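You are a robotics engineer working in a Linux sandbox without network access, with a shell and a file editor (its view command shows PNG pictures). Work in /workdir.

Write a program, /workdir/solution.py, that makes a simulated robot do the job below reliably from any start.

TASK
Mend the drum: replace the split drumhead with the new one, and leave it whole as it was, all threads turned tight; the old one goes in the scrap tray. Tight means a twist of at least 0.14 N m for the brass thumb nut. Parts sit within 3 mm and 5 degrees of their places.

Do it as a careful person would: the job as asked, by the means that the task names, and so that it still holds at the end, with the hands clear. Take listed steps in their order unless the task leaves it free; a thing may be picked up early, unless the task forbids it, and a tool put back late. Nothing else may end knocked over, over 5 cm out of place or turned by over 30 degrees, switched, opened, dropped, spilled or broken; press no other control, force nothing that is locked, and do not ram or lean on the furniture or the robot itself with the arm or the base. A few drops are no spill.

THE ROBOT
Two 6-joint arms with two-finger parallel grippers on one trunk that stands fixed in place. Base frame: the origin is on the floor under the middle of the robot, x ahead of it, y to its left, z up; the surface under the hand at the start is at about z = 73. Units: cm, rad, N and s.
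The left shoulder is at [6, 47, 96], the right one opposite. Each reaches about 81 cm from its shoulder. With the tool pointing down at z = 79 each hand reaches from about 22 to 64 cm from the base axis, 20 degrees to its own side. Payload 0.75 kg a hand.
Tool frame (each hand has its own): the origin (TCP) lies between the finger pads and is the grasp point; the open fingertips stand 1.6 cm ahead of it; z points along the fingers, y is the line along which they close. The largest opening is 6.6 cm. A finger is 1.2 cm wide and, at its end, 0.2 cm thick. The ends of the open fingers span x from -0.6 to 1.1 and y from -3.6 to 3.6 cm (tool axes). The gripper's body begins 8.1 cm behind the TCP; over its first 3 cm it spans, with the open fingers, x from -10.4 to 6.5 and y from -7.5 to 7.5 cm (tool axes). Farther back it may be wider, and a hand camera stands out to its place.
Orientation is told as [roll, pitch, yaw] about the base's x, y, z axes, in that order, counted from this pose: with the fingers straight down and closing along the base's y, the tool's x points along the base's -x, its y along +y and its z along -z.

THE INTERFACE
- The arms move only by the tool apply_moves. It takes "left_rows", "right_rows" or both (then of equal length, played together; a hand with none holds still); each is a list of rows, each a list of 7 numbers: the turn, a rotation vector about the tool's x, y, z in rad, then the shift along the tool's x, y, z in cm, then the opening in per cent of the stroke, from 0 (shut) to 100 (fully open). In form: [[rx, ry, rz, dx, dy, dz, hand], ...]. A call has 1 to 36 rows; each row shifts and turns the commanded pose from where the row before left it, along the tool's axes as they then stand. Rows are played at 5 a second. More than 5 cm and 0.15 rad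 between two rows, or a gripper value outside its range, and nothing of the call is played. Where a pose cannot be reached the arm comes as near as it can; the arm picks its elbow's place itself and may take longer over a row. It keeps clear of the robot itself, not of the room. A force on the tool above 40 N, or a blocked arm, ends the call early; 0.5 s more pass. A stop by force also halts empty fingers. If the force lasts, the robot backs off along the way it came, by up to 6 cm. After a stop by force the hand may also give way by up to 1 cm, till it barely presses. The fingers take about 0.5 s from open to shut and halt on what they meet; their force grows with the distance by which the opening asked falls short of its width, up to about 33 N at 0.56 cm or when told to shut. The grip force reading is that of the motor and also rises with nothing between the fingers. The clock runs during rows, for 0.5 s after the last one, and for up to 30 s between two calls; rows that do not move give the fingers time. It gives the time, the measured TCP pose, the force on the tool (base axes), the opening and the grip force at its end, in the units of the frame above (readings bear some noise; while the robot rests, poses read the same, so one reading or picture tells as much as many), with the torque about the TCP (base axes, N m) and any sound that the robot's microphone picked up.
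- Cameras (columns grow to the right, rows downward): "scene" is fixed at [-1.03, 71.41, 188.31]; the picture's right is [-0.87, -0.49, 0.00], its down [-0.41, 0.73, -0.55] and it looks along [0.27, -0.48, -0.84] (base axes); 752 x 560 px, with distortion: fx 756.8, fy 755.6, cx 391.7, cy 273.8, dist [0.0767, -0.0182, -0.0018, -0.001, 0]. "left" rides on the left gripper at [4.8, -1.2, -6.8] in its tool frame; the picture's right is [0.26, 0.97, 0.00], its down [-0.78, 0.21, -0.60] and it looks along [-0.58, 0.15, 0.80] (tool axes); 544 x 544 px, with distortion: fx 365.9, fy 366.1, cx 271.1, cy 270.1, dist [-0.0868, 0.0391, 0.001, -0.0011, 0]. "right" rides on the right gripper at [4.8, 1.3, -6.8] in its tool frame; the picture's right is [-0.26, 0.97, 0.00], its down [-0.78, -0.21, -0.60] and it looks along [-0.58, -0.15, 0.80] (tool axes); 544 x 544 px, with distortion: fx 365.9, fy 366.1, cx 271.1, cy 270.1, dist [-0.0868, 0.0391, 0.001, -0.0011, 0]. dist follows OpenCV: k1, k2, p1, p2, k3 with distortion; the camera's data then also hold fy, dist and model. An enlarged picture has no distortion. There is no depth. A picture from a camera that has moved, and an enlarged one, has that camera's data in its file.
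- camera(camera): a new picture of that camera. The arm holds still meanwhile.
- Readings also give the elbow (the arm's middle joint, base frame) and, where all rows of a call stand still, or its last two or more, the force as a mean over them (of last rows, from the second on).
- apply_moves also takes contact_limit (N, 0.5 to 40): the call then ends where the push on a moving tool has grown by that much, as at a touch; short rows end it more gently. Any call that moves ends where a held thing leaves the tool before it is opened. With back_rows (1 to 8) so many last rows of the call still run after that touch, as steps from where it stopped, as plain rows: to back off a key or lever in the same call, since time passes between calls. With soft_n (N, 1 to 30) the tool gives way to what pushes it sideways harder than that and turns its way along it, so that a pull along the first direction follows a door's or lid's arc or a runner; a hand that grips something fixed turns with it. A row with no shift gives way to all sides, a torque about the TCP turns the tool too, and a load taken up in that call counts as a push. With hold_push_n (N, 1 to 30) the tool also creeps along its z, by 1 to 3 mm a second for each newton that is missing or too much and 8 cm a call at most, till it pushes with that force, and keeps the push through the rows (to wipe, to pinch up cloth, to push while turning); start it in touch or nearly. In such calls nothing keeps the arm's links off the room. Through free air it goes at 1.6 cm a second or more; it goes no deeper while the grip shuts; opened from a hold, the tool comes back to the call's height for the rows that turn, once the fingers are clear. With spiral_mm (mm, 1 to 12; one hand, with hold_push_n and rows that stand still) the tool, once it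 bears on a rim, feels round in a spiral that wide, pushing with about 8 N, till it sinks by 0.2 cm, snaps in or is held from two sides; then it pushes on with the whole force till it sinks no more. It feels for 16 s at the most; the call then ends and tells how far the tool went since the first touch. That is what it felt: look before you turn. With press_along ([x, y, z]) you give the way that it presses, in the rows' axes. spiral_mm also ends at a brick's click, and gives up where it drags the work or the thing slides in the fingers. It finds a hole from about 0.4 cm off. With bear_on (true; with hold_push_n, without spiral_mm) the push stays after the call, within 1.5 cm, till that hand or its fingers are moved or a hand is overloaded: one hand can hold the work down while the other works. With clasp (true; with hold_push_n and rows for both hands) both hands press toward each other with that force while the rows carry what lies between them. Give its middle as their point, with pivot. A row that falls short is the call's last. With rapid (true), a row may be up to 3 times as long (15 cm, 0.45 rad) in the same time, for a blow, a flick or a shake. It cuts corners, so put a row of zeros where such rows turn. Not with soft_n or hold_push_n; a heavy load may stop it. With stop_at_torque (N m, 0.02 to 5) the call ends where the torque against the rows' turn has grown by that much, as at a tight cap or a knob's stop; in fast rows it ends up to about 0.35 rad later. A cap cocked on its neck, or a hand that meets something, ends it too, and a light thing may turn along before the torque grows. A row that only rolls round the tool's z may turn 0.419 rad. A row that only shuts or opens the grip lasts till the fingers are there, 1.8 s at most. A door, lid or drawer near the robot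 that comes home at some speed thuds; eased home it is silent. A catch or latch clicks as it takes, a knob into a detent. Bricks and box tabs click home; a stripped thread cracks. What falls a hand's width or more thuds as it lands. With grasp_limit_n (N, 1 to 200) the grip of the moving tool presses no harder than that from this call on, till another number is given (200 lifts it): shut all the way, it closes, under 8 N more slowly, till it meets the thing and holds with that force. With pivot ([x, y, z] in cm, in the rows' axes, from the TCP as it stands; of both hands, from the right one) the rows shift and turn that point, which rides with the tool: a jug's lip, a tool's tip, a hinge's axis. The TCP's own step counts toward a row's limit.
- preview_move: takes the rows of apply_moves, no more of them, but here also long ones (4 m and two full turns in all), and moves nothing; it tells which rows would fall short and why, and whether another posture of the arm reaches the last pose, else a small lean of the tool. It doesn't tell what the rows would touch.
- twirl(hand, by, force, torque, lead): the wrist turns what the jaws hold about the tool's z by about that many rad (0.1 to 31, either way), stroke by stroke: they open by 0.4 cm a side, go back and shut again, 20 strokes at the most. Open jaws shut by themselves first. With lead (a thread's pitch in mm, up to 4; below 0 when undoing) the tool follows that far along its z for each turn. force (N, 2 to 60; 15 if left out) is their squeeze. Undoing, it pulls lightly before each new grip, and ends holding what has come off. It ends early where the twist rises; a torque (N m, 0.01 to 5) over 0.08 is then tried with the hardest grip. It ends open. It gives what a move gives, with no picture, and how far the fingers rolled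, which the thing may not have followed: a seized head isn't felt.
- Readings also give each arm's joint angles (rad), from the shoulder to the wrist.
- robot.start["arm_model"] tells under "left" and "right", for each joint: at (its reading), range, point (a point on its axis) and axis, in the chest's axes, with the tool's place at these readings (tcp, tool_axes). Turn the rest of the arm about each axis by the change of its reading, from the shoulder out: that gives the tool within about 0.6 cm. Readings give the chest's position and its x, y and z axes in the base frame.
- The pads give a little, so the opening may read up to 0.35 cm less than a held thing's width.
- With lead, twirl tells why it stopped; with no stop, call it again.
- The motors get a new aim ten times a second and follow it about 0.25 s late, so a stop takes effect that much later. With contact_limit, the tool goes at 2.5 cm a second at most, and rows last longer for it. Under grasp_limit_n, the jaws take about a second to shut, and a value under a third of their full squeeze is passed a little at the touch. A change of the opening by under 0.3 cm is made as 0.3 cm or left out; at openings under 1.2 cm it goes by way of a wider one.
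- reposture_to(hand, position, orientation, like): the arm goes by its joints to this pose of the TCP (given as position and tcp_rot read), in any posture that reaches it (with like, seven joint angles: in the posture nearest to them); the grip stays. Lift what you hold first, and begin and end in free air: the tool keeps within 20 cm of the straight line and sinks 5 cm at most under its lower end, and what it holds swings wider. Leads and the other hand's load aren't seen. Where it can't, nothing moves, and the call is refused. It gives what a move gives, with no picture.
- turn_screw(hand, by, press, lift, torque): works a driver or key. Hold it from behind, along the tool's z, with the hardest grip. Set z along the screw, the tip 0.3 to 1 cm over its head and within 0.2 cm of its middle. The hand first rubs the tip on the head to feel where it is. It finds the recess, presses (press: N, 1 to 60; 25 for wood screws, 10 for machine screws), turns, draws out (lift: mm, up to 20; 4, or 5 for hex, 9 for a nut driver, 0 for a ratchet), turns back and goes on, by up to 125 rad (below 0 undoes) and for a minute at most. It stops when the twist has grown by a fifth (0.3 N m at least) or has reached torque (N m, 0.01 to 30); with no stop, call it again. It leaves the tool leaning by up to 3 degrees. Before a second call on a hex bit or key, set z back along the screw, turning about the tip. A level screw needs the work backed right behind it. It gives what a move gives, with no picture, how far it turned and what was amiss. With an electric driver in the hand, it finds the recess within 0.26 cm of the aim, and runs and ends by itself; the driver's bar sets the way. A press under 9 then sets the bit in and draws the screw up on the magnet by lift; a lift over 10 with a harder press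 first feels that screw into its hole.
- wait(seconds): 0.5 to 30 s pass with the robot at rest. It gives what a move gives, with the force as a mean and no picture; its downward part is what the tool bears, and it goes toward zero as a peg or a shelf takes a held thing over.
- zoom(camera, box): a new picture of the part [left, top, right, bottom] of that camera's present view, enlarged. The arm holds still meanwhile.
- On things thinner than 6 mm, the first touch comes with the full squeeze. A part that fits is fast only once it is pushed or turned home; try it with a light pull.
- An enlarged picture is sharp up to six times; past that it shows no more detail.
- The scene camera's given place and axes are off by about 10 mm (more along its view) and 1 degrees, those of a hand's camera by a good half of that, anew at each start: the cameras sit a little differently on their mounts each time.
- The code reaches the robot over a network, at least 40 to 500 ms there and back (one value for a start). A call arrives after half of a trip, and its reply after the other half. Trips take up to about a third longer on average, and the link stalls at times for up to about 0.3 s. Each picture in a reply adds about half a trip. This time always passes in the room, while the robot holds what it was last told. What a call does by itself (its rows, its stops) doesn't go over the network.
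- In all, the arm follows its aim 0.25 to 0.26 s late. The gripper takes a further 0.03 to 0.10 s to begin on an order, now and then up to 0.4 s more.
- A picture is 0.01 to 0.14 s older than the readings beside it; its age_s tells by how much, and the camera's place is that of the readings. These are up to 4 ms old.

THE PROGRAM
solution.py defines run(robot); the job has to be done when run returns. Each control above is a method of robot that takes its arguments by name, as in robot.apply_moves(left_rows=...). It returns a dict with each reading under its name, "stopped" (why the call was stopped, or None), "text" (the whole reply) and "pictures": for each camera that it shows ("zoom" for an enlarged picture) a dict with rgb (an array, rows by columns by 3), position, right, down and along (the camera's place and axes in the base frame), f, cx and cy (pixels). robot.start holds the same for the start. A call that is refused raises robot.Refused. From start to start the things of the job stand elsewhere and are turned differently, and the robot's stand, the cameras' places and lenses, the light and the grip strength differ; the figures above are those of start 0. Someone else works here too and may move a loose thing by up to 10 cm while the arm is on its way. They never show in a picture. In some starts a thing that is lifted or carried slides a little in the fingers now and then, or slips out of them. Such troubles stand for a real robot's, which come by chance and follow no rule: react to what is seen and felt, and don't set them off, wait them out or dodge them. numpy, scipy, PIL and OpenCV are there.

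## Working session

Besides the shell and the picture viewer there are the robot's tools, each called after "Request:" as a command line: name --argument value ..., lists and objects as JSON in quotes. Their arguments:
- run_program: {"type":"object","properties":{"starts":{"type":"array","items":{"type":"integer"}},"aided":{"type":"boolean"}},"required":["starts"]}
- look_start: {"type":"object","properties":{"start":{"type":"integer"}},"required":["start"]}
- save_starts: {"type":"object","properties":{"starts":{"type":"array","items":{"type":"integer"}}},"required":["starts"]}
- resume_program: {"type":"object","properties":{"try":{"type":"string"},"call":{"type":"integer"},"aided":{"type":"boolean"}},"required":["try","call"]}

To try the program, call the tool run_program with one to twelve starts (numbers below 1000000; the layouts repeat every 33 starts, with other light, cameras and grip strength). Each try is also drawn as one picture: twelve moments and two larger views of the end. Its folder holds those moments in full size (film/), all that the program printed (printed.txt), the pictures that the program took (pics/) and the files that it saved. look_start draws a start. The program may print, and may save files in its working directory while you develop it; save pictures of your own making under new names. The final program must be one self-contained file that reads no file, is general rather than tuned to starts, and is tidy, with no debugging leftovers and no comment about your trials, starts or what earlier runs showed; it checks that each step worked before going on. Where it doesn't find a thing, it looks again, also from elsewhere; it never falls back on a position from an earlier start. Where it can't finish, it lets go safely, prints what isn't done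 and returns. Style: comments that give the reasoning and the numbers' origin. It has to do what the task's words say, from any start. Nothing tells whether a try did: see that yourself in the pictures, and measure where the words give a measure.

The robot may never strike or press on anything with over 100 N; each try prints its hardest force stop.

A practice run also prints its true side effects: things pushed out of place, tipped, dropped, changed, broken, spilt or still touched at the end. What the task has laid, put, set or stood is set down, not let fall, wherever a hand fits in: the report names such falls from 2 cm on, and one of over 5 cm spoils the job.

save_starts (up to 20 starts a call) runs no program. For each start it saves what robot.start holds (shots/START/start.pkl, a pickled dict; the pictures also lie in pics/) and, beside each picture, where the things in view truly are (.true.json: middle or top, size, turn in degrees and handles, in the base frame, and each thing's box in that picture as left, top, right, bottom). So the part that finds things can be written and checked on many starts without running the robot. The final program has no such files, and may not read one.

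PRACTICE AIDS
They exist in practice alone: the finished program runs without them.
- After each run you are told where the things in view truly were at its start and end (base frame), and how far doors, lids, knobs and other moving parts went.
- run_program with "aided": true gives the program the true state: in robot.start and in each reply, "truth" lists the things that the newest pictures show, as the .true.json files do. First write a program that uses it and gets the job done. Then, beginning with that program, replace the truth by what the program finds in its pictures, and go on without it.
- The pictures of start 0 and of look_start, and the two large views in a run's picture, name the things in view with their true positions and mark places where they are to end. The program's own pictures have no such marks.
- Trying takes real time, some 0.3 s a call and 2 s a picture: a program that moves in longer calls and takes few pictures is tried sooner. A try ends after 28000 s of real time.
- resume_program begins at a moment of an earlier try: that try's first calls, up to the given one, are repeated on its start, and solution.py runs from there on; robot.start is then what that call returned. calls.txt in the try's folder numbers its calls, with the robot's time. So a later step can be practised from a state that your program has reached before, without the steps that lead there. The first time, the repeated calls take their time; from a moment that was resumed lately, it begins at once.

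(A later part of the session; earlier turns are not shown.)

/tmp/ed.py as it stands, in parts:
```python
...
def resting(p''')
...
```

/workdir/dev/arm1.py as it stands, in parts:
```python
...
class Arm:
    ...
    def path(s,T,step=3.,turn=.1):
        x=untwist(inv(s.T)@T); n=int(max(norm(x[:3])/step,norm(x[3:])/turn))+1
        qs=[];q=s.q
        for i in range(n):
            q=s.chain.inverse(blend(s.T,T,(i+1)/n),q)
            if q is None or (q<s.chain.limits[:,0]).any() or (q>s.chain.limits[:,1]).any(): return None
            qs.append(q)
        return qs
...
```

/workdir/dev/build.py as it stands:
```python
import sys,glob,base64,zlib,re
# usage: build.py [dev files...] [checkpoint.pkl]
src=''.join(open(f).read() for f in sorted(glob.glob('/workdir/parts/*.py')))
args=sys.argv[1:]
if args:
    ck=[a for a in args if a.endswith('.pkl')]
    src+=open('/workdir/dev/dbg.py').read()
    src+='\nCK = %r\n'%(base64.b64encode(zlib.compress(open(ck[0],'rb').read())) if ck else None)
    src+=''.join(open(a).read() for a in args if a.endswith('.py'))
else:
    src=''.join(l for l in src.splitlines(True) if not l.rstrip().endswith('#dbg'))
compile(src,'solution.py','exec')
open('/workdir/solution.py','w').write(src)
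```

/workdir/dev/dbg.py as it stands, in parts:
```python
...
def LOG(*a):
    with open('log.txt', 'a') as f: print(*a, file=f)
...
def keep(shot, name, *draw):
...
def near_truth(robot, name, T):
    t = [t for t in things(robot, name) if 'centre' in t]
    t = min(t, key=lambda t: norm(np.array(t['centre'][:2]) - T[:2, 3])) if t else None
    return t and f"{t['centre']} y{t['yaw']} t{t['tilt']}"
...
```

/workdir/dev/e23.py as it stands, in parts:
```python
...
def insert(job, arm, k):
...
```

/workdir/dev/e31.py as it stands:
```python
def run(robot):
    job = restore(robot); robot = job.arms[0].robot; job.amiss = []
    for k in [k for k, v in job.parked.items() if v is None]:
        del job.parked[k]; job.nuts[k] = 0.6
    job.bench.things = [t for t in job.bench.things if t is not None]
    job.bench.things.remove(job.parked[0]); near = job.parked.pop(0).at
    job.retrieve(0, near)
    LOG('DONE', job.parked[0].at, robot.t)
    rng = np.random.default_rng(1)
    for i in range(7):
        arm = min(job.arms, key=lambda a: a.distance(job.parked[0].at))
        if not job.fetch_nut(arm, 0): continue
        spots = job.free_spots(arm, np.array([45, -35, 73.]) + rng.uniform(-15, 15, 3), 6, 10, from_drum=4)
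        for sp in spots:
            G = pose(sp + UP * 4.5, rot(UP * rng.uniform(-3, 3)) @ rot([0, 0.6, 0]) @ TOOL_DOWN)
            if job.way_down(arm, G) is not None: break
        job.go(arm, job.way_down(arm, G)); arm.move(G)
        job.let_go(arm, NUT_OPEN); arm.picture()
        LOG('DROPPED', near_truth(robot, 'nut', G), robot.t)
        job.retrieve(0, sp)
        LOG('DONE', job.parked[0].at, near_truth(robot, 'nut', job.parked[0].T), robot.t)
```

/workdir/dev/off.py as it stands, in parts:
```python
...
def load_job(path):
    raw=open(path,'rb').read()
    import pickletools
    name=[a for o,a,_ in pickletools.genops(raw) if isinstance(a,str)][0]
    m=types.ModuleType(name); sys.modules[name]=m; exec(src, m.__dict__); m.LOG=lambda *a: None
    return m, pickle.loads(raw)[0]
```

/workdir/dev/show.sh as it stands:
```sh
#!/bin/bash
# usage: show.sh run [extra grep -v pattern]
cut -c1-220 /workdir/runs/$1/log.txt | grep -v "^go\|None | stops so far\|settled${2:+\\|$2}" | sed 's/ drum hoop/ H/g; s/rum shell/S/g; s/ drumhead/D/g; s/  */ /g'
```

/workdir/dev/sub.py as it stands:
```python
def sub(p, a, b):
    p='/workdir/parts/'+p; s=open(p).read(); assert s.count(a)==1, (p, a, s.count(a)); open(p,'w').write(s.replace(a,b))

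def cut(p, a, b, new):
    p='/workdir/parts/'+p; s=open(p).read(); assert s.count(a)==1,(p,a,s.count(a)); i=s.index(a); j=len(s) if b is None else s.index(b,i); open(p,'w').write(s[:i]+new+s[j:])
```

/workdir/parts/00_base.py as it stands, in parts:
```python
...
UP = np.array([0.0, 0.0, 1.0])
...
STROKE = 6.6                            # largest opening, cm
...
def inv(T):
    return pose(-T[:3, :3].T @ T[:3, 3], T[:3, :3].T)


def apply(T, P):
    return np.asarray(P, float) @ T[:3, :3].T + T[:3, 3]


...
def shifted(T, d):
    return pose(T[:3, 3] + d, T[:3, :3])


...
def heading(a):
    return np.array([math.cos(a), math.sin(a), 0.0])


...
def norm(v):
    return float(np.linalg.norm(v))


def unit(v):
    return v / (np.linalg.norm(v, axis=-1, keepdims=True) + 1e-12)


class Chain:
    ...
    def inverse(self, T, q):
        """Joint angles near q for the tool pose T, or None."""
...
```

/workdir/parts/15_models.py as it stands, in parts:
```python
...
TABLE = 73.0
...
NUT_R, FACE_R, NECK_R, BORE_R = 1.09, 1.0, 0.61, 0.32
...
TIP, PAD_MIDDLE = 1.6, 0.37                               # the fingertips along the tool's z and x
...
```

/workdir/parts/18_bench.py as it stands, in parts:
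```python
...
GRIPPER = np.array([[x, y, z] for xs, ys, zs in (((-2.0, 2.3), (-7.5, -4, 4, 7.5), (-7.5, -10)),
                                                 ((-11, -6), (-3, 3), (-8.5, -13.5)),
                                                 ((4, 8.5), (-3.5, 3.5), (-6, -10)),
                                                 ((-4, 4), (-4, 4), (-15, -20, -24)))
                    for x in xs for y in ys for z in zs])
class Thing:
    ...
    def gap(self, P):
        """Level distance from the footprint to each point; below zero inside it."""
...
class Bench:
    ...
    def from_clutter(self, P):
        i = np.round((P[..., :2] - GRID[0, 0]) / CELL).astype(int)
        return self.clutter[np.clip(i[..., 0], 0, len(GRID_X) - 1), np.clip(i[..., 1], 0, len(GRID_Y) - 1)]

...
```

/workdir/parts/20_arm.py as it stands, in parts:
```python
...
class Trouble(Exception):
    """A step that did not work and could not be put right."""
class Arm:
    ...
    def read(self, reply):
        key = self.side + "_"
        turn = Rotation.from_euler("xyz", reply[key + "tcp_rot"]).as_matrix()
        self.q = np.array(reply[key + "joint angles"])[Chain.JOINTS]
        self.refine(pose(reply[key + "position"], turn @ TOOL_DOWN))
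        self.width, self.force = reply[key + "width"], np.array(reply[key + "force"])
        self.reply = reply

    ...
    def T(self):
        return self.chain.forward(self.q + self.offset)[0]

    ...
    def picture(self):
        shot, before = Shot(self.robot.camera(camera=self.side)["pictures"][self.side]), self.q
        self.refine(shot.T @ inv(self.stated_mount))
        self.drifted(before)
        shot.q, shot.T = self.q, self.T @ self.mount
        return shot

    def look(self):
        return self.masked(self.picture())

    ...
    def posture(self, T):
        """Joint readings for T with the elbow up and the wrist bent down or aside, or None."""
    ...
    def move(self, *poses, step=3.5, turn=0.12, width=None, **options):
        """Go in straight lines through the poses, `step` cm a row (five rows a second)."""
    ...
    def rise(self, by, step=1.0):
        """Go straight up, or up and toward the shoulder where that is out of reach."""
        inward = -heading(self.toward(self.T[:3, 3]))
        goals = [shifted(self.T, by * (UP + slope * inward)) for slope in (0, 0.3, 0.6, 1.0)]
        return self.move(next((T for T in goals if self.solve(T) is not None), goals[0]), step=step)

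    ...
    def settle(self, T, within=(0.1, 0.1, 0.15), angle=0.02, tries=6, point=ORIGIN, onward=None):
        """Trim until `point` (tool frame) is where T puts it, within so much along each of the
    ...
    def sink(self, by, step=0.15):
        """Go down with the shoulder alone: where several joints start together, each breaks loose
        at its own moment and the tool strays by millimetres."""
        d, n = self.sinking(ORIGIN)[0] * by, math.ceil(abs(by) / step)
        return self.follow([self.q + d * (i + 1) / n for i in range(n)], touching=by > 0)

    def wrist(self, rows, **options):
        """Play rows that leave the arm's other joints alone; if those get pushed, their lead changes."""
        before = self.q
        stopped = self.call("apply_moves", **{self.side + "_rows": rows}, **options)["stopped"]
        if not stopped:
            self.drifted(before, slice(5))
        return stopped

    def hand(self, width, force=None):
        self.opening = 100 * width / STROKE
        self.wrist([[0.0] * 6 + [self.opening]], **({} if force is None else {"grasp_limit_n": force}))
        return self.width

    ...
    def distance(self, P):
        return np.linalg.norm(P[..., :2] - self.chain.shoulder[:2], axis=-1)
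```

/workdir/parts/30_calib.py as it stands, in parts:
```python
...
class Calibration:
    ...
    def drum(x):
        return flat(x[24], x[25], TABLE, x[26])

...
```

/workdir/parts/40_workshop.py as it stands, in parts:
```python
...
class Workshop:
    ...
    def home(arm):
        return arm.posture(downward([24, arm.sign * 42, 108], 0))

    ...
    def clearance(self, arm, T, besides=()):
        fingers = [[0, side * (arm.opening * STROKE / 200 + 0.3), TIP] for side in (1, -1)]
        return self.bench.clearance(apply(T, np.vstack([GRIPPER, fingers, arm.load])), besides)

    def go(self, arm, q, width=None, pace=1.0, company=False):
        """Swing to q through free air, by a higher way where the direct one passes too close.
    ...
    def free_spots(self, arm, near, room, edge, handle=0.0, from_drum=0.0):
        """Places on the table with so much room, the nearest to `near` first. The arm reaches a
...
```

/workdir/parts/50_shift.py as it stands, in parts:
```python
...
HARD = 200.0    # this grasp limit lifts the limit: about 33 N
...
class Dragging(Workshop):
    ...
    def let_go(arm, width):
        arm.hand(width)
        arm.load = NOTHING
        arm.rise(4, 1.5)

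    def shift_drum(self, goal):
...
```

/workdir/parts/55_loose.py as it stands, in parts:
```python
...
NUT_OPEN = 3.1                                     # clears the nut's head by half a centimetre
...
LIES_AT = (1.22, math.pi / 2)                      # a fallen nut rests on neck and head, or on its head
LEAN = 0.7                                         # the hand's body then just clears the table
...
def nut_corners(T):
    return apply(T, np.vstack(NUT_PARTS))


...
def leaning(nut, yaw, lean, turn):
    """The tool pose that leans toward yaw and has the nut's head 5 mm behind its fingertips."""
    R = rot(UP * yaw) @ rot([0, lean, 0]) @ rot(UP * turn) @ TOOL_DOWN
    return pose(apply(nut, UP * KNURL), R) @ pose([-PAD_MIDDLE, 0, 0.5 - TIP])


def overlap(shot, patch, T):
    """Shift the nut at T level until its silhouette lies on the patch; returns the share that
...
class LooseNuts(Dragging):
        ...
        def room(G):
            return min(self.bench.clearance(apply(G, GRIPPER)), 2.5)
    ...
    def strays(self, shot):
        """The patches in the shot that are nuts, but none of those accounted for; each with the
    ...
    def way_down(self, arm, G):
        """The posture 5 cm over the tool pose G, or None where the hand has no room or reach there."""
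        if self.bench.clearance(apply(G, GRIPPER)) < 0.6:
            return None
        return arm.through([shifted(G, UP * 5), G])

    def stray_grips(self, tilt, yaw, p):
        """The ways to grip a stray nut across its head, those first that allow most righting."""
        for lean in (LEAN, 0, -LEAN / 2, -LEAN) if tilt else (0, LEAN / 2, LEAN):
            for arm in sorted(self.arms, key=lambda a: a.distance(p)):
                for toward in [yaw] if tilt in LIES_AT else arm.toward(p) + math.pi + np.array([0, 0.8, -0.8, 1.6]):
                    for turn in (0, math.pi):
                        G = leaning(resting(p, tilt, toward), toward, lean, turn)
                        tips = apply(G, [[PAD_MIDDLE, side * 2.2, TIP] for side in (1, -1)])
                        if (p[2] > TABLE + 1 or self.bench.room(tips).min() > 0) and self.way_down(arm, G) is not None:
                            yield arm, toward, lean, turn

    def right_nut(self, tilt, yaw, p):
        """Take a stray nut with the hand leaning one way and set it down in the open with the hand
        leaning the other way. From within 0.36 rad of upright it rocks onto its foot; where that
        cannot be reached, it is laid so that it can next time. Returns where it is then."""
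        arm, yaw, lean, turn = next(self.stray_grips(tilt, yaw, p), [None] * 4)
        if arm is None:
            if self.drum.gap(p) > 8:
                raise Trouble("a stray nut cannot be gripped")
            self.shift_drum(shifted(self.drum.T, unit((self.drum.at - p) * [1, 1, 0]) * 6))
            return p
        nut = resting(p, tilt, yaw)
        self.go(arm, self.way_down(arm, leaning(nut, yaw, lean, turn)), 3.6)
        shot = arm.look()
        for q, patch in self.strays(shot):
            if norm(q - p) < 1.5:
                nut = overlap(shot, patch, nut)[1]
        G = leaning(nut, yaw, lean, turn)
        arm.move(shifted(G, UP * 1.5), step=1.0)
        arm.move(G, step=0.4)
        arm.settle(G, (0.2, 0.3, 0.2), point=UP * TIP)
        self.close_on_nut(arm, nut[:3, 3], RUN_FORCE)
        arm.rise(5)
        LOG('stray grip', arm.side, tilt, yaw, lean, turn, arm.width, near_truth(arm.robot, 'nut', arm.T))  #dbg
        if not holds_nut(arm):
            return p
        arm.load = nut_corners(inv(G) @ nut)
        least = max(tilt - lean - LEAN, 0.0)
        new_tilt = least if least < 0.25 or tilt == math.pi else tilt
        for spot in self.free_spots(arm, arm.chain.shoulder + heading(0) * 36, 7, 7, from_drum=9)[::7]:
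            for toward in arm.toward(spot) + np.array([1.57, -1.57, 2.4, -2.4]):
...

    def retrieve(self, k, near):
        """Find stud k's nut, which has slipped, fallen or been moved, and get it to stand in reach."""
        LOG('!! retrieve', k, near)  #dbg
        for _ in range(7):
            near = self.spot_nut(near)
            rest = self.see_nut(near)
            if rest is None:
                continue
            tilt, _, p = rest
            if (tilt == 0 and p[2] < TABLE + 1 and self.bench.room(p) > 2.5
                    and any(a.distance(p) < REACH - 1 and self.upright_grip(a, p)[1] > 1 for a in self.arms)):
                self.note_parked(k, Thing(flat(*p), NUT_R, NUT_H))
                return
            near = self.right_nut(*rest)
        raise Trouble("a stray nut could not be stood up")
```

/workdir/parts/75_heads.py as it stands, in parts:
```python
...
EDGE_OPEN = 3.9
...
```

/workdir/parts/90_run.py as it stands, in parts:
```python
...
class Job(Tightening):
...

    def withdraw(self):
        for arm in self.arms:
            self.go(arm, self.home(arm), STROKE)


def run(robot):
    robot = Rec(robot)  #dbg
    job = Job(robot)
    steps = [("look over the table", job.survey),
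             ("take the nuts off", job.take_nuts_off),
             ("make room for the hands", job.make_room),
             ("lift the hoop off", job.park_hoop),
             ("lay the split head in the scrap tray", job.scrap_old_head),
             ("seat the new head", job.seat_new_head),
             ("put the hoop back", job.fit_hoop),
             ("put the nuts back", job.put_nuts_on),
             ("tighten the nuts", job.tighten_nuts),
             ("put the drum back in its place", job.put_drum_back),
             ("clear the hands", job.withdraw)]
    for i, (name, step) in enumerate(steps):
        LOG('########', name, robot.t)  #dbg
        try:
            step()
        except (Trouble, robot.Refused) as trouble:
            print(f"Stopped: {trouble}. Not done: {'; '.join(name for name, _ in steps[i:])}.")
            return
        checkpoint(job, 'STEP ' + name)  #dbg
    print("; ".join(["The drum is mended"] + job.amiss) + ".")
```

View /workdir/runs/052_start6/film.png

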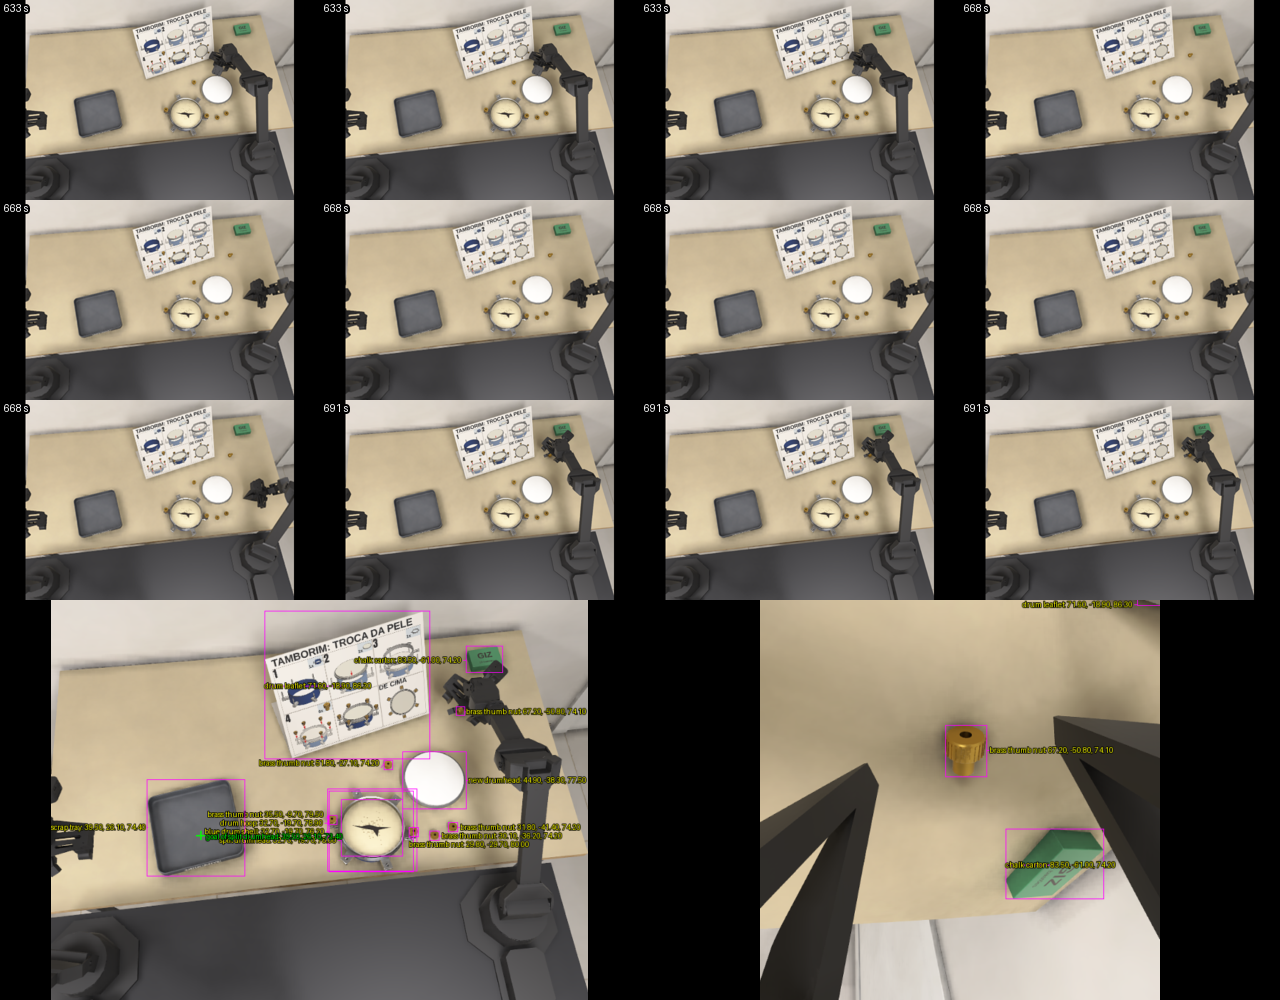

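```bash
cd /workdir && tail -30 runs/052_start6/calls.txt | cut -c1-200; ls runs/052_start6 runs/052_start6/pics | head -60; cat dev/mont.py
```

```text
315 632.7 s apply_moves
316 633.0 s camera
317 638.6 s apply_moves
318 638.9 s camera
319 641.5 s apply_moves
320 641.7 s camera
321 644.3 s apply_moves
322 644.6 s camera
323 648.8 s apply_moves
324 649.1 s camera
325 653.0 s apply_moves
326 653.3 s camera
327 655.0 s apply_moves
328 656.6 s apply_moves
329 658.2 s apply_moves
330 660.2 s apply_moves
331 663.4 s apply_moves
332 668.0 s apply_moves
333 670.0 s apply_moves
334 671.9 s apply_moves
335 672.9 s apply_moves
336 674.3 s apply_moves
337 679.6 s apply_moves
338 679.8 s camera
339 682.4 s apply_moves
340 682.7 s camera
341 686.1 s apply_moves
342 686.4 s camera
343 690.1 s apply_moves
344 690.4 s camera
runs/052_start6:
calls.txt
film
film.png
k001_drum.jpg
k001_drum.pkl
k002_spot.jpg
k002_spot.pkl
k003_stray.jpg
k003_stray.pkl
k004_stray.jpg
k004_stray.pkl
k005_drum.jpg
k005_drum.pkl
k006_spot.jpg
k006_spot.pkl
k007_stray.jpg
k007_stray.pkl
k008_stray.jpg
k008_stray.pkl
log.txt
pics
printed.txt
solution.py

runs/052_start6/pics:
362_right.json
362_right.png
364_right.json
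364_right.png
366_right.json
366_right.png
368_right.json
368_right.png
370_right.json
370_right.png
372_right.json
372_right.png
385_right.json
385_right.png
387_right.json
387_right.png
389_right.json
389_right.png
391_right.json
391_right.png
import sys
from PIL import Image, ImageDraw
# usage: mont.py out cols size files...
out,cols,size=sys.argv[1],int(sys.argv[2]),int(sys.argv[3]); fs=sys.argv[4:]
rows=(len(fs)+cols-1)//cols
W=Image.new('RGB',(cols*size,rows*size))
for i,f in enumerate(fs):
    im=Image.open(f).convert('RGB'); k=size/max(im.size); im=im.resize((int(im.size[0]*k),int(im.size[1]*k)),Image.LANCZOS)
    ImageDraw.Draw(im).text((3,3),f.split('/')[-1],fill=(255,0,0))
    W.paste(im,((i%cols)*size,(i//cols)*size))
W.save(out)
```

```bash
cd /workdir && cat > dev/e32.py <<'E'
def peek(arm, note):
    keep(arm.picture(), 'peek'); LOG('peek', note, arm.width, arm.T[:3, 3], near_truth(arm.robot, 'nut', arm.T))
def set_nut_down(self, arm, G):
    peek(arm, 'above')
    arm.move(shifted(G, UP * 0.7), step=1.0)
    peek(arm, '0.7')
    arm.move(shifted(G, -UP * 0.05), step=0.2)
    if arm.T[2, 3] > G[2, 3] + 0.15:
        arm.sink(arm.T[2, 3] - G[2, 3])
    peek(arm, 'down')
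    arm.wrist([[0.0] * 6 + [100 * width / STROKE] for width in (2.5, 2.5, 2.5, NUT_OPEN)])
    peek(arm, 'open')
    self.let_go(arm, NUT_OPEN)
    peek(arm, 'up')
    raise SystemExit
LooseNuts.set_nut_down = set_nut_down
E
sed -n '1,$p' dev/e31.py >> dev/e32.py; python3 dev/build.py dev/e32.py runs/048_start6/ck0316.pkl
```

```text
(no output)
```

Request:
resume_program --try "048_start6" --call 316 --aided true

```text
start 6: the program ran to its end; ended at 678 s after 25 calls; force stops 0; side effects: none; picture: runs/053_start6/film.png
truly, at the start (base frame, cm): blue drum shell middle [39.8, -9.4, 76.2], turned -113.0 degrees; drum hoop middle [39.8, -9.4, 79.0], turned -113.0 degrees; new drumhead middle [45.0, -38.2, 77.5], turned -72.0 degrees; brass thumb nut middle [41.1, -19.8, 79.5], turned -113.0 degrees; brass thumb nut middle [49.4, -13.5, 79.5], turned -113.0 degrees; brass thumb nut middle [48.1, -3.2, 79.5], turned -113.0 degrees; brass thumb nut middle [38.5, 0.9, 79.5], turned -113.0 degrees; brass thumb nut middle [30.2, -5.4, 79.5], turned -113.0 degrees; brass thumb nut middle [31.5, -15.7, 79.5], turned -113.0 degrees; split drumhead middle [39.8, -9.4, 78.0], turned -113.0 degrees; drum scrap top [39.5, 26.1, 73.4], turned -81.0 degrees; scrap tray middle [39.5, 26.1, 74.4], turned -81.0 degrees
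truly, at the end (base frame, cm): blue drum shell middle [32.7, -19.7, 76.2], turned -76.0 degrees; drum hoop middle [32.7, -19.7, 78.9], turned -76.0 degrees; new drumhead middle [44.9, -38.3, 77.5], turned -72.0 degrees; brass thumb nut middle [51.8, -27.1, 74.2], turned 30.0 degrees; brass thumb nut middle [38.8, -53.1, 74.2], turned 156.0 degrees; brass thumb nut middle [35.5, -9.7, 79.5], turned -76.0 degrees; brass thumb nut middle [31.8, -41.4, 74.2], turned -86.0 degrees; brass thumb nut middle [30.1, -36.2, 74.2], turned -46.0 degrees; brass thumb nut middle [29.8, -29.7, 80.0], turned -26.0 degrees; split drumhead middle [32.7, -19.7, 78.0], turned -76.0 degrees; drum scrap top [39.5, 26.1, 73.4], turned -81.0 degrees; round wooden rest middle [45.0, -38.2, 75.5], turned -72.0 degrees; scrap tray middle [39.5, 26.1, 74.4], turned -81.0 degrees
```

```bash
cd /workdir && dev/show.sh 053_start6 "close\|held" | cut -c1-260; python3 dev/mont.py dev/v.png 3 420 runs/053_start6/k*peek.jpg
```

```text
!! retrieve 0 [ 58.477 -41.903 73. ]
[1] locate drum 0.93 337 [ 0.081 -0.053 -0.124 -0. -0.006 -0.003]
[2] spot [ 58.477 -41.903 73. ] [array([ 58.692, -43.424, 73. ])]
[3] go right [ 57.577 -41.465 81.44 ] rise 3 4 2.0
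[4] see nut [array([1.48, 0. , 0. ]), array([1.39, 3.14, 0. ])] [1.83 1.57 4.84] [ 59.13 -43.98 73. ] [58.6, -43.7, 74.1] y3.0 t90
stray grip right 1.5707963267948966 4.843288674284264 0.7 0 2.07 [58.3, -43.8, 78.3] y9.0 t90
[5] peek above 2.07 [ 39.002 -52.006 81.372] [38.8, -52.5, 79.6] y157.0 t8
[6] peek 0.7 2.07 [ 39.154 -52.582 76.877] [38.9, -53.0, 75.1] y156.0 t8
[7] peek down 2.07 [ 39.067 -52.498 76.088] [38.8, -52.9, 74.3] y156.0 t9
[8] peek open 3.07 [ 39.087 -52.465 75.959] [38.8, -53.1, 74.2] y156.0 t0
[9] peek up 3.07 [ 38.885 -52.305 79.667] [38.8, -53.1, 74.2] y156.0 t0
```

View /workdir/dev/v.png

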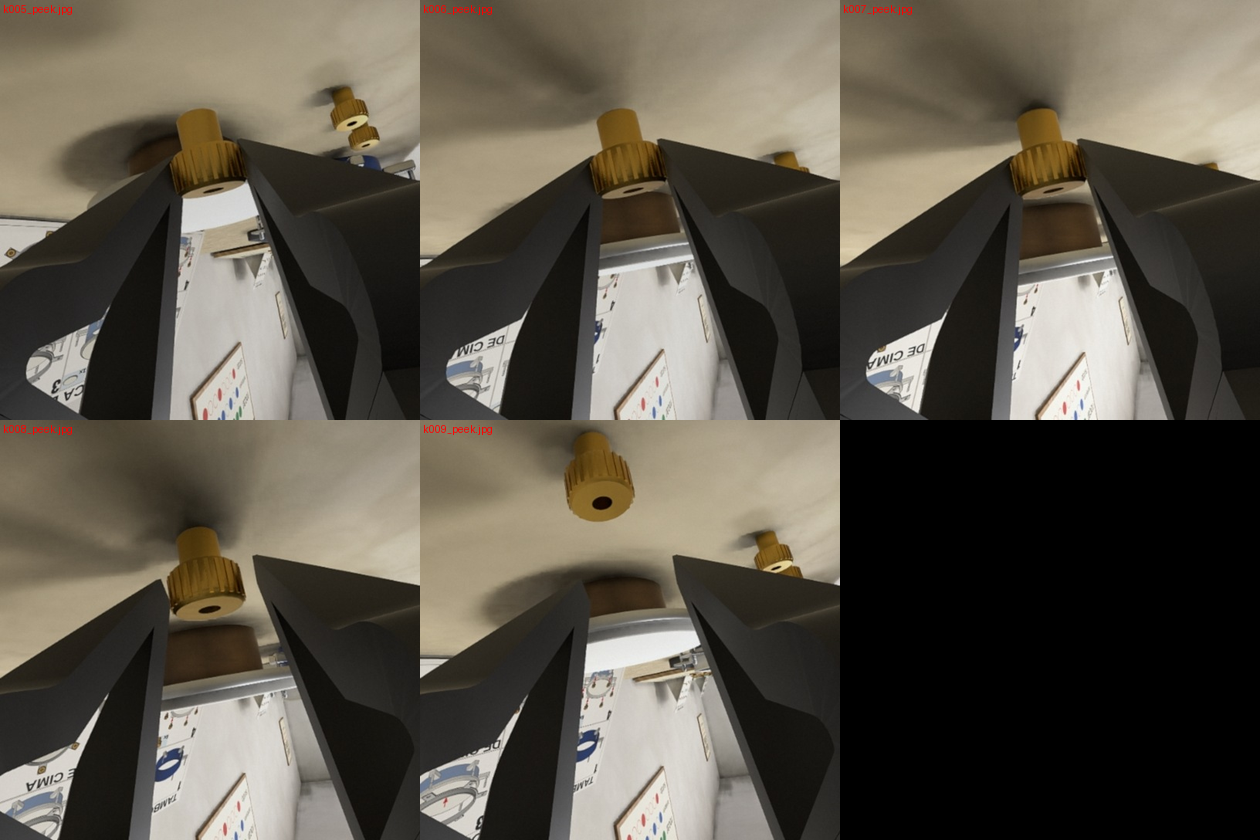

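```bash
cd /workdir && cat dev/off.py && cat > /tmp/a.py <<'E'
import sys; sys.path.insert(0,'/workdir/dev')
from off import *
m, job = load_job('/workdir/runs/048_start6/ck0316.pkl')
import numpy as np, math
job.bench.things = [t for t in job.bench.things if t is not None]
p=np.array([67.59,-49.9,73.]); tilt,yaw=math.pi/2,2.09
arm=job.arms[1]
print(arm.distance(p), job.bench.from_clutter(p))
for lean in (0.7,0.35,0,-0.35,-0.7):
  for turn in (0,math.pi):
    G=m.leaning(m.resting(p,tilt,yaw),yaw,lean,turn)
    print(lean,round(turn), round(job.bench.clearance(m.apply(G,m.GRIPPER)),2), arm.posture(G), arm.posture(m.shifted(G,m.UP*5)), arm.chain.inverse(G,np.array([0,0.8,0.8,0,1.0,0])))
E
python3 /tmp/a.py
```

```text
import sys, pickle, types
src=open('/workdir/solution.py').read()
src=src[:src.index("CK = ")] if "CK = " in src else src
import glob
def load_job(path):
    raw=open(path,'rb').read()
    import pickletools
    name=[a for o,a,_ in pickletools.genops(raw) if isinstance(a,str)][0]
    m=types.ModuleType(name); sys.modules[name]=m; exec(src, m.__dict__); m.LOG=lambda *a: None
    return m, pickle.loads(raw)[0]
61.63920262300609 10.295349
0.7 0 0.0 [ 0.177  1.094  0.995 -0.88   0.981 -1.421] [ 0.177  0.992  1.022 -0.843  1.034 -1.487] [ 0.165  1.086  0.998 -0.828  0.964 -1.467]
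0.7 3 -0.28 [ 0.167  1.092  0.983 -0.871  0.985  1.699] [ 0.167  0.991  1.006 -0.834  1.04   1.632] [ 0.155  1.083  0.986 -0.818  0.968  1.653]
0.35 0 1.0 [ 0.075  1.13   0.783 -0.406  1.118 -1.842] [ 0.075  1.045  0.78  -0.392  1.201 -1.874] [ 0.063  1.121  0.786 -0.353  1.101 -1.887]
0.35 3 1.5 [ 0.064  1.143  0.747 -0.399  1.136  1.279] [ 0.064  1.06   0.742 -0.386  1.22   1.247] [ 0.052  1.134  0.75  -0.346  1.119  1.234]
0 0 3.6 None None None
0 3 2.7 None None None
-0.35 0 3.2 None None None
-0.35 3 3.7 None None None
-0.7 0 1.28 None None None
-0.7 3 1.11 None None None
```

```bash
cd /workdir && python3 - <<'E'
exec(open('/workdir/dev/sub.py').read())
cut('55_loose.py', '    def stray_grips(self, tilt, yaw, p):', '    def retrieve(self, k, near):', '''    def stray_grips(self, tilt, yaw, p):
        """The ways to grip a stray nut: first across its head, those ahead that allow most righting;
        for a lying one last from any side, which does only for laying it elsewhere."""
        def sides(arm):
            return arm.toward(p) + math.pi + np.array([0, 0.8, -0.8, 1.6, -1.6])

        arms = sorted(self.arms, key=lambda a: a.distance(p))
        leans = LEAN * np.array([1, 0.5, 0, -0.5, -1] if tilt else [0, 0.5, 1])
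        options = [(arm, toward, lean) for lean in leans for arm in arms
                   for toward in ([yaw] if tilt in LIES_AT else sides(arm))]
        options += [(arm, toward, lean) for lean in (0, LEAN / 2, LEAN) for arm in arms for toward in sides(arm)]
        for arm, toward, lean in options:
            for turn in (0, math.pi):
                G = leaning(resting(p, tilt, yaw), toward, lean, turn)
                tips = apply(G, [[PAD_MIDDLE, side * 2.2, TIP] for side in (1, -1)])
                if (p[2] > TABLE + 1 or self.bench.room(tips).min() > 0) and self.way_down(arm, G) is not None:
                    yield arm, toward, lean, turn

    def right_nut(self, tilt, yaw, p):
        """Take a stray nut with the hand leaning one way and set it down in the open with the hand
        leaning the other way. From within 0.36 rad of upright it rocks onto its foot; where that
        cannot be reached, it is laid so that it can next time. Returns where it is then."""
        arm, toward, lean, turn = next(self.stray_grips(tilt, yaw, p), [None] * 4)
        if arm is None:
            if self.drum.gap(p) > 8:
                raise Trouble("a stray nut cannot be gripped")
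            self.shift_drum(shifted(self.drum.T, unit((self.drum.at - p) * [1, 1, 0]) * 6))
            return p
        nut = resting(p, tilt, yaw)
        self.go(arm, self.way_down(arm, leaning(nut, toward, lean, turn)), 3.6)
        shot = arm.look()
        for q, patch in self.strays(shot):
            if norm(q - p) < 1.5:
                nut = overlap(shot, patch, nut)[1]
        G = leaning(nut, toward, lean, turn)
        arm.move(shifted(G, UP * 1.5), step=1.0)
        arm.move(G, step=0.4)
        arm.settle(G, (0.2, 0.3, 0.2), point=UP * TIP)
        if arm.hand(0, HARD) < NECK_R:
            arm.hand(NUT_OPEN)
        arm.rise(3)
        LOG('stray grip', arm.side, tilt, yaw, toward, lean, turn, arm.width, near_truth(arm.robot, 'nut', arm.T))  #dbg
        if arm.opening or arm.width < NECK_R:
            return p
        arm.load = nut_corners(inv(G) @ nut)
        least = max(tilt - lean - LEAN, 0.0)
        new_tilt = least if tilt not in LIES_AT or (toward == yaw and least < 0.25) else tilt
        for spot in self.free_spots(arm, arm.chain.shoulder + heading(0) * 36, 7, 7, from_drum=9)[::7]:
            for toward in arm.toward(spot) + np.array([1.57, -1.57, 2.4, -2.4]):
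                G = leaning(resting(spot, new_tilt, toward), toward, lean + new_tilt - tilt, turn)
                if self.way_down(arm, G) is not None:
                    self.go(arm, self.way_down(arm, G))
                    LOG('stray carried', arm.width)  #dbg
                    self.set_nut_down(arm, G)
                    LOG('stray set', spot, new_tilt)  #dbg
                    return spot
        raise Trouble("there is no room on the table for a nut")

''')
E
python3 dev/build.py dev/e31.py runs/048_start6/ck0316.pkl && python3 dev/lint.py | head -3
```

```text
undefined set()
unused {'run'}
unknown attrs set()
```

Request:
resume_program --try "048_start6" --call 316 --aided true

```text
start 6: the program crashed; ended at 1272 s after 359 calls; force stops 0; side effects: none; picture: runs/054_start6/film.png
truly, at the start (base frame, cm): blue drum shell middle [39.8, -9.4, 76.2], turned -113.0 degrees; drum hoop middle [39.8, -9.4, 79.0], turned -113.0 degrees; new drumhead middle [45.0, -38.2, 77.5], turned -72.0 degrees; brass thumb nut middle [41.1, -19.8, 79.5], turned -113.0 degrees; brass thumb nut middle [49.4, -13.5, 79.5], turned -113.0 degrees; brass thumb nut middle [48.1, -3.2, 79.5], turned -113.0 degrees; brass thumb nut middle [38.5, 0.9, 79.5], turned -113.0 degrees; brass thumb nut middle [30.2, -5.4, 79.5], turned -113.0 degrees; brass thumb nut middle [31.5, -15.7, 79.5], turned -113.0 degrees; split drumhead middle [39.8, -9.4, 78.0], turned -113.0 degrees; drum scrap top [39.5, 26.1, 73.4], turned -81.0 degrees; scrap tray middle [39.5, 26.1, 74.4], turned -81.0 degrees
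truly, at the end (base frame, cm): blue drum shell middle [32.7, -19.7, 76.2], turned -76.0 degrees; drum hoop middle [32.7, -19.7, 78.9], turned -76.0 degrees; new drumhead middle [44.9, -38.3, 77.5], turned -72.0 degrees; brass thumb nut middle [51.8, -27.1, 74.2], turned 30.0 degrees; brass thumb nut middle [39.0, -53.2, 74.1], turned 172.0 degrees; brass thumb nut middle [35.5, -9.7, 79.5], turned -76.0 degrees; brass thumb nut middle [31.8, -41.4, 74.2], turned -86.0 degrees; brass thumb nut middle [30.1, -36.2, 74.2], turned -46.0 degrees; brass thumb nut middle [29.8, -29.7, 80.0], turned -26.0 degrees; split drumhead middle [32.7, -19.7, 78.0], turned -76.0 degrees; drum scrap top [39.5, 26.1, 73.4], turned -81.0 degrees; scrap tray middle [39.5, 26.1, 74.4], turned -81.0 degrees
Traceback (most recent call last):
  File "solution.py", line 2615, in run
    job.retrieve(0, sp)
    ~~~~~~~~~~~~^^^^^^^
  File "solution.py", line 1631, in retrieve
    raise Trouble("a stray nut could not be stood up")
<run_path>.Trouble: a stray nut could not be stood up
```

```bash
cd /workdir && dev/show.sh 054_start6 "close\|held\|locate\|spot\|set down\|go right" | sed 's/array//g' | cut -c1-200
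```

```text
!! retrieve 0 [ 58.477 -41.903 73. ]
[4] see nut [([1.49, 0. , 0. ]), ([1.39, 3.14, 0. ])] [1.83 1.57 4.84] [ 59.13 -43.98 73. ] [58.6, -43.7, 74.1] y3.0 t90
stray grip right 1.5707963267948966 4.843288674284264 4.843288674284264 0.7 0 2.04 [58.4, -43.8, 75.9] y4.0 t89
stray carried 2.04
stray set [ 39. -52. 73.] 0.17079632679489665
[8] see nut [([1.92, 0. , 0. ]), ([1.58, 3.14, 0. ])] [1.92 0. 0. ] [ 38.99 -52.69 73. ] [38.6, -53.0, 74.2] y157.0 t0
DONE [ 38.987 -52.687 73. ] 691.0
fetched 2.04 [38.7, -53.0, 77.1] y157.0 t1
DROPPED [54.3, -47.3, 74.1] y177.0 t90 711.5
!! retrieve 0 [ 58. -46. 73.]
[15] see nut [([1.52, 0. , 0. ]), ([1.4 , 3.14, 0. ])] [1.84 1.57 4.71] [ 54.65 -47.53 73. ] [54.3, -47.3, 74.1] y177.0 t90
stray grip right 1.5707963267948966 4.71238898038469 4.71238898038469 0.7 0 2.04 [53.9, -47.3, 76.4] y179.0 t90
stray carried 2.04
stray set [ 39. -52. 73.] 0.17079632679489665
[19] see nut [([1.91, 0. , 0. ]), ([1.58, 3.14, 0. ])] [1.91 0. 0. ] [ 38.98 -52.56 73. ] [38.6, -52.9, 74.2] y66.0 t0
DONE [ 38.977 -52.557 73. ] [38.6, -52.9, 74.2] y66.0 t0 768.6
fetched 2.04 [39.0, -53.0, 77.4] y66.0 t1
DROPPED [34.5, -49.9, 74.1] y46.0 t90 786.6
!! retrieve 0 [ 35. -49. 73.]
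[26] see nut [([1.47, 0. , 0. ]), ([1.4 , 3.14, 0. ])] [1.89 1.57 5.5 ] [ 35.25 -50.08 73. ] [34.5, -49.9, 74.1] y46.0 t90
stray grip right 1.5707963267948966 5.497787143782138 5.497787143782138 0.7 0 2.04 [34.2, -50.0, 76.7] y45.0 t89
stray carried 2.04
stray set [ 39. -52. 73.] 0.17079632679489665
[30] see nut [([1.88, 0. , 0. ]), ([1.66, 3.14, 0. ])] [1.88 0. 0. ] [ 38.91 -52.43 73. ] [38.6, -52.8, 74.2] y-174.0 t0
DONE [ 38.911 -52.425 73. ] [38.6, -52.8, 74.2] y-174.0 t0 841.8
fetched 2.15 [38.6, -52.9, 76.2] y-173.0 t1
DROPPED [56.3, -46.8, 74.1] y125.0 t90 862.6
!! retrieve 0 [ 58. -45. 73.]
[37] see nut [([1.5, 0. , 0. ]), ([1.45, 3.14, 0. ])] [1.78 1.57 3.8 ] [ 56.15 -46.81 73. ] [56.3, -46.8, 74.1] y125.0 t90
stray grip right 1.5707963267948966 3.796091123087667 3.796091123087667 0.7 0 2.04 [56.0, -46.9, 76.5] y125.0 t90
stray carried 2.04
stray set [ 39. -52. 73.] 0.17079632679489665
[41] see nut [([1.89, 0. , 0. ]), ([1.66, 3.14, 0. ])] [1.89 0. 0. ] [ 38.84 -52.36 73. ] [38.5, -52.7, 74.2] y-84.0 t0
DONE [ 38.838 -52.361 73. ] [38.5, -52.7, 74.2] y-84.0 t0 923.9
fetched 2.04 [38.9, -52.8, 77.3] y-84.0 t0
DROPPED [34.2, -50.0, 74.1] y-177.0 t90 942.2
!! retrieve 0 [ 36. -49. 73.]
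[48] see nut [([1.48, 0. , 0. ]), ([1.39, 3.14, 0. ])] [1.85 1.57 4.84] [ 34.62 -50.29 73. ] [34.2, -50.0, 74.1] y-177.0 t90
stray grip right 1.5707963267948966 4.843288674284264 4.843288674284264 0.7 0 2.04 [34.1, -49.9, 76.9] y-176.0 t90
stray carried 2.04
stray set [ 39. -52. 73.] 0.17079632679489665
[52] see nut [([1.93, 0. , 0. ]), ([1.6 , 3.14, 0. ])] [1.93 0. 0. ] [ 38.92 -52.57 73. ] [38.5, -52.9, 74.2] y66.0 t0
DONE [ 38.924 -52.573 73. ] [38.5, -52.9, 74.2] y66.0 t0 1000.1
fetched 2.04 [38.7, -52.9, 77.3] y66.0 t1
DROPPED [59.2, -45.7, 74.1] y140.0 t90 1019.4
!! retrieve 0 [ 58. -45. 73.]
[59] see nut [([1.5, 0. , 0. ]), ([1.41, 3.14, 0. ])] [1.85 1.57 0.92] [ 60.09 -44.87 73. ] [59.2, -45.7, 74.1] y140.0 t90
stray grip right 1.5707963267948966 0.916297857297023 0.916297857297023 0.0 3.141592653589793 2.04 [59.2, -45.9, 76.7] y140.0 t90
stray carried 2.04
stray set [ 39. -52. 73.] 1.5707963267948966
[63] see nut [([1.49, 0. , 0. ]), ([1.42, 3.14, 0. ])] [1.85 1.57 1.44] [ 39.42 -51.79 73. ] [39.0, -52.8, 74.1] y169.0 t90
stray grip right 1.5707963267948966 1.4398966328953218 1.4398966328953218 0.35 0 2.04 [38.8, -52.8, 76.9] y170.0 t90
stray carried 2.04
stray set [ 39. -52. 73.] 1.5707963267948966
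[67] see nut [([1.46, 0. , 0. ]), ([1.35, 3.14, 0. ])] [1.87 1.57 1.44] [ 39.15 -52.1 73. ] [38.7, -53.1, 74.1] y169.0 t90
stray grip right 1.5707963267948966 1.4398966328953218 1.4398966328953218 0.35 0 2.04 [38.3, -53.1, 76.9] y169.0 t90
stray carried 2.04
stray set [ 39. -52. 73.] 1.5707963267948966
[71] see nut [([1.46, 0. , 0. ]), ([1.34, 3.14, 0. ])] [1.86 1.57 1.44] [ 39.31 -52.1 73. ] [38.8, -53.1, 74.1] y169.0 t90
stray grip right 1.5707963267948966 1.4398966328953218 1.4398966328953218 0.35 0 2.04 [38.7, -53.0, 77.0] y171.0 t90
stray carried 2.04
stray set [ 39. -52. 73.] 1.5707963267948966
[75] see nut [([1.46, 0. , 0. ]), ([1.34, 3.14, 0. ])] [1.86 1.57 1.44] [ 39.2 -52.12 73. ] [38.7, -53.1, 74.1] y169.0 t90
stray grip right 1.5707963267948966 1.4398966328953218 1.4398966328953218 0.35 0 2.04 [38.8, -53.1, 76.9] y171.0 t90
stray carried 2.04
stray set [ 39. -52. 73.] 1.5707963267948966
[79] see nut [([1.5, 0. , 0. ]), ([1.37, 3.14, 0. ])] [1.87 1.57 1.44] [ 39.22 -52.23 73. ] [38.7, -53.2, 74.1] y169.0 t90
stray grip right 1.5707963267948966 1.4398966328953218 1.4398966328953218 0.35 0 2.04 [38.6, -53.2, 76.9] y170.0 t90
stray carried 2.04
stray set [ 39. -52. 73.] 1.5707963267948966
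[83] see nut [([1.48, 0. , 0. ]), ([1.43, 3.14, 0. ])] [1.86 1.57 1.44] [ 39.68 -51.98 73. ] [39.2, -53.0, 74.1] y169.0 t90
stray grip right 1.5707963267948966 1.4398966328953218 1.4398966328953218 0.35 0 2.04 [38.8, -53.0, 77.0] y-173.0 t87
stray carried 2.04
stray set [ 39. -52. 73.] 1.5707963267948966
```

```bash
cd /workdir && python3 - <<'E'
exec(open('/workdir/dev/sub.py').read())
sub('55_loose.py', '''                G = leaning(resting(spot, new_tilt, toward), toward, lean + new_tilt - tilt, turn)
                if self.way_down(arm, G) is not None:
''', '''                G = leaning(resting(spot, new_tilt, toward), toward, lean + new_tilt - tilt, turn)
                later = [leaning(resting(spot, math.pi / 2, toward + a), toward + a, LEAN, 0) for a in (-0.2, 0.2)]
                if all(self.way_down(arm, T) is not None for T in [G] + later * (new_tilt > 0.25)):
''')
cut('90_run.py', '    def withdraw(self):', 'def run(robot):', '''    def withdraw(self):
        for arm in self.arms:
            self.go(arm, self.home(arm), STROKE)

    def lay_load(self, arm):
        """Lower whatever the hand carries onto the nearest free spot, and let go of it."""
        load = apply(arm.T, arm.load)
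        middle = load.mean(0)
        size = np.linalg.norm((load - middle)[:, :2], axis=1).max()
        for spot in self.free_spots(arm, middle, size + 3, size + 2, size)[::5]:
            G = shifted(arm.T, spot - [*middle[:2], load[:, 2].min()])
            G = shifted(G, UP * max(0.0, TABLE + 1 - apply(G, GRIPPER)[:, 2].min()))
            if self.way_down(arm, G) is not None:
                self.go(arm, self.way_down(arm, G), pace=0.6)
                arm.move(G, step=0.4)
                break
        self.let_go(arm, EDGE_OPEN)

    def stand_down(self):
        """After a step has failed: empty both hands and take them clear, as far as that goes."""
        for arm in self.arms:
            try:
                if len(arm.load):
                    self.lay_load(arm)
                elif arm.T[2, 3] < TABLE + 12:
                    self.let_go(arm, EDGE_OPEN)
            except (Trouble, arm.robot.Refused) as trouble:
                print(f"The {arm.side} hand could not be taken clear: {trouble}.")
                return
        if self.bench is not None:
            self.withdraw()


''')
sub('90_run.py', '''for name, _ in steps[i:])}.")
''', '''for name, _ in steps[i:])}.")
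            job.stand_down()
''')
E
python3 dev/build.py dev/none.py && python3 dev/lint.py | head -3; cat dev/summ.py
```

```text
undefined set()
unused {'run', 'restore'}
unknown attrs set()
import json,glob,pickle,numpy as np
for s in range(33):
    T={}
    for c in ['scene','left','right']:
        for t in json.load(open(f'shots/{s}/pics/000_{c}.true.json'))['things']:
            T[(t['name'],tuple(t.get('centre',t.get('top'))))]=t
    d=pickle.load(open(f'shots/{s}/start.pkl','rb'))
    out=[]
    n=0
    for (nm,c),t in T.items():
        if 'nut' in nm: n+=1; nz=t; continue
        if nm in('drum scrap','drum hoop','split drumhead'): continue
        out.append(f"{nm[:14]} {c} y{t['yaw']} {t['size']}")
    print(s,'nuts',n,nz['size'],nz['foot_top_z'],' | '.join(out), 'cam',d['pictures']['scene']['position'])
```

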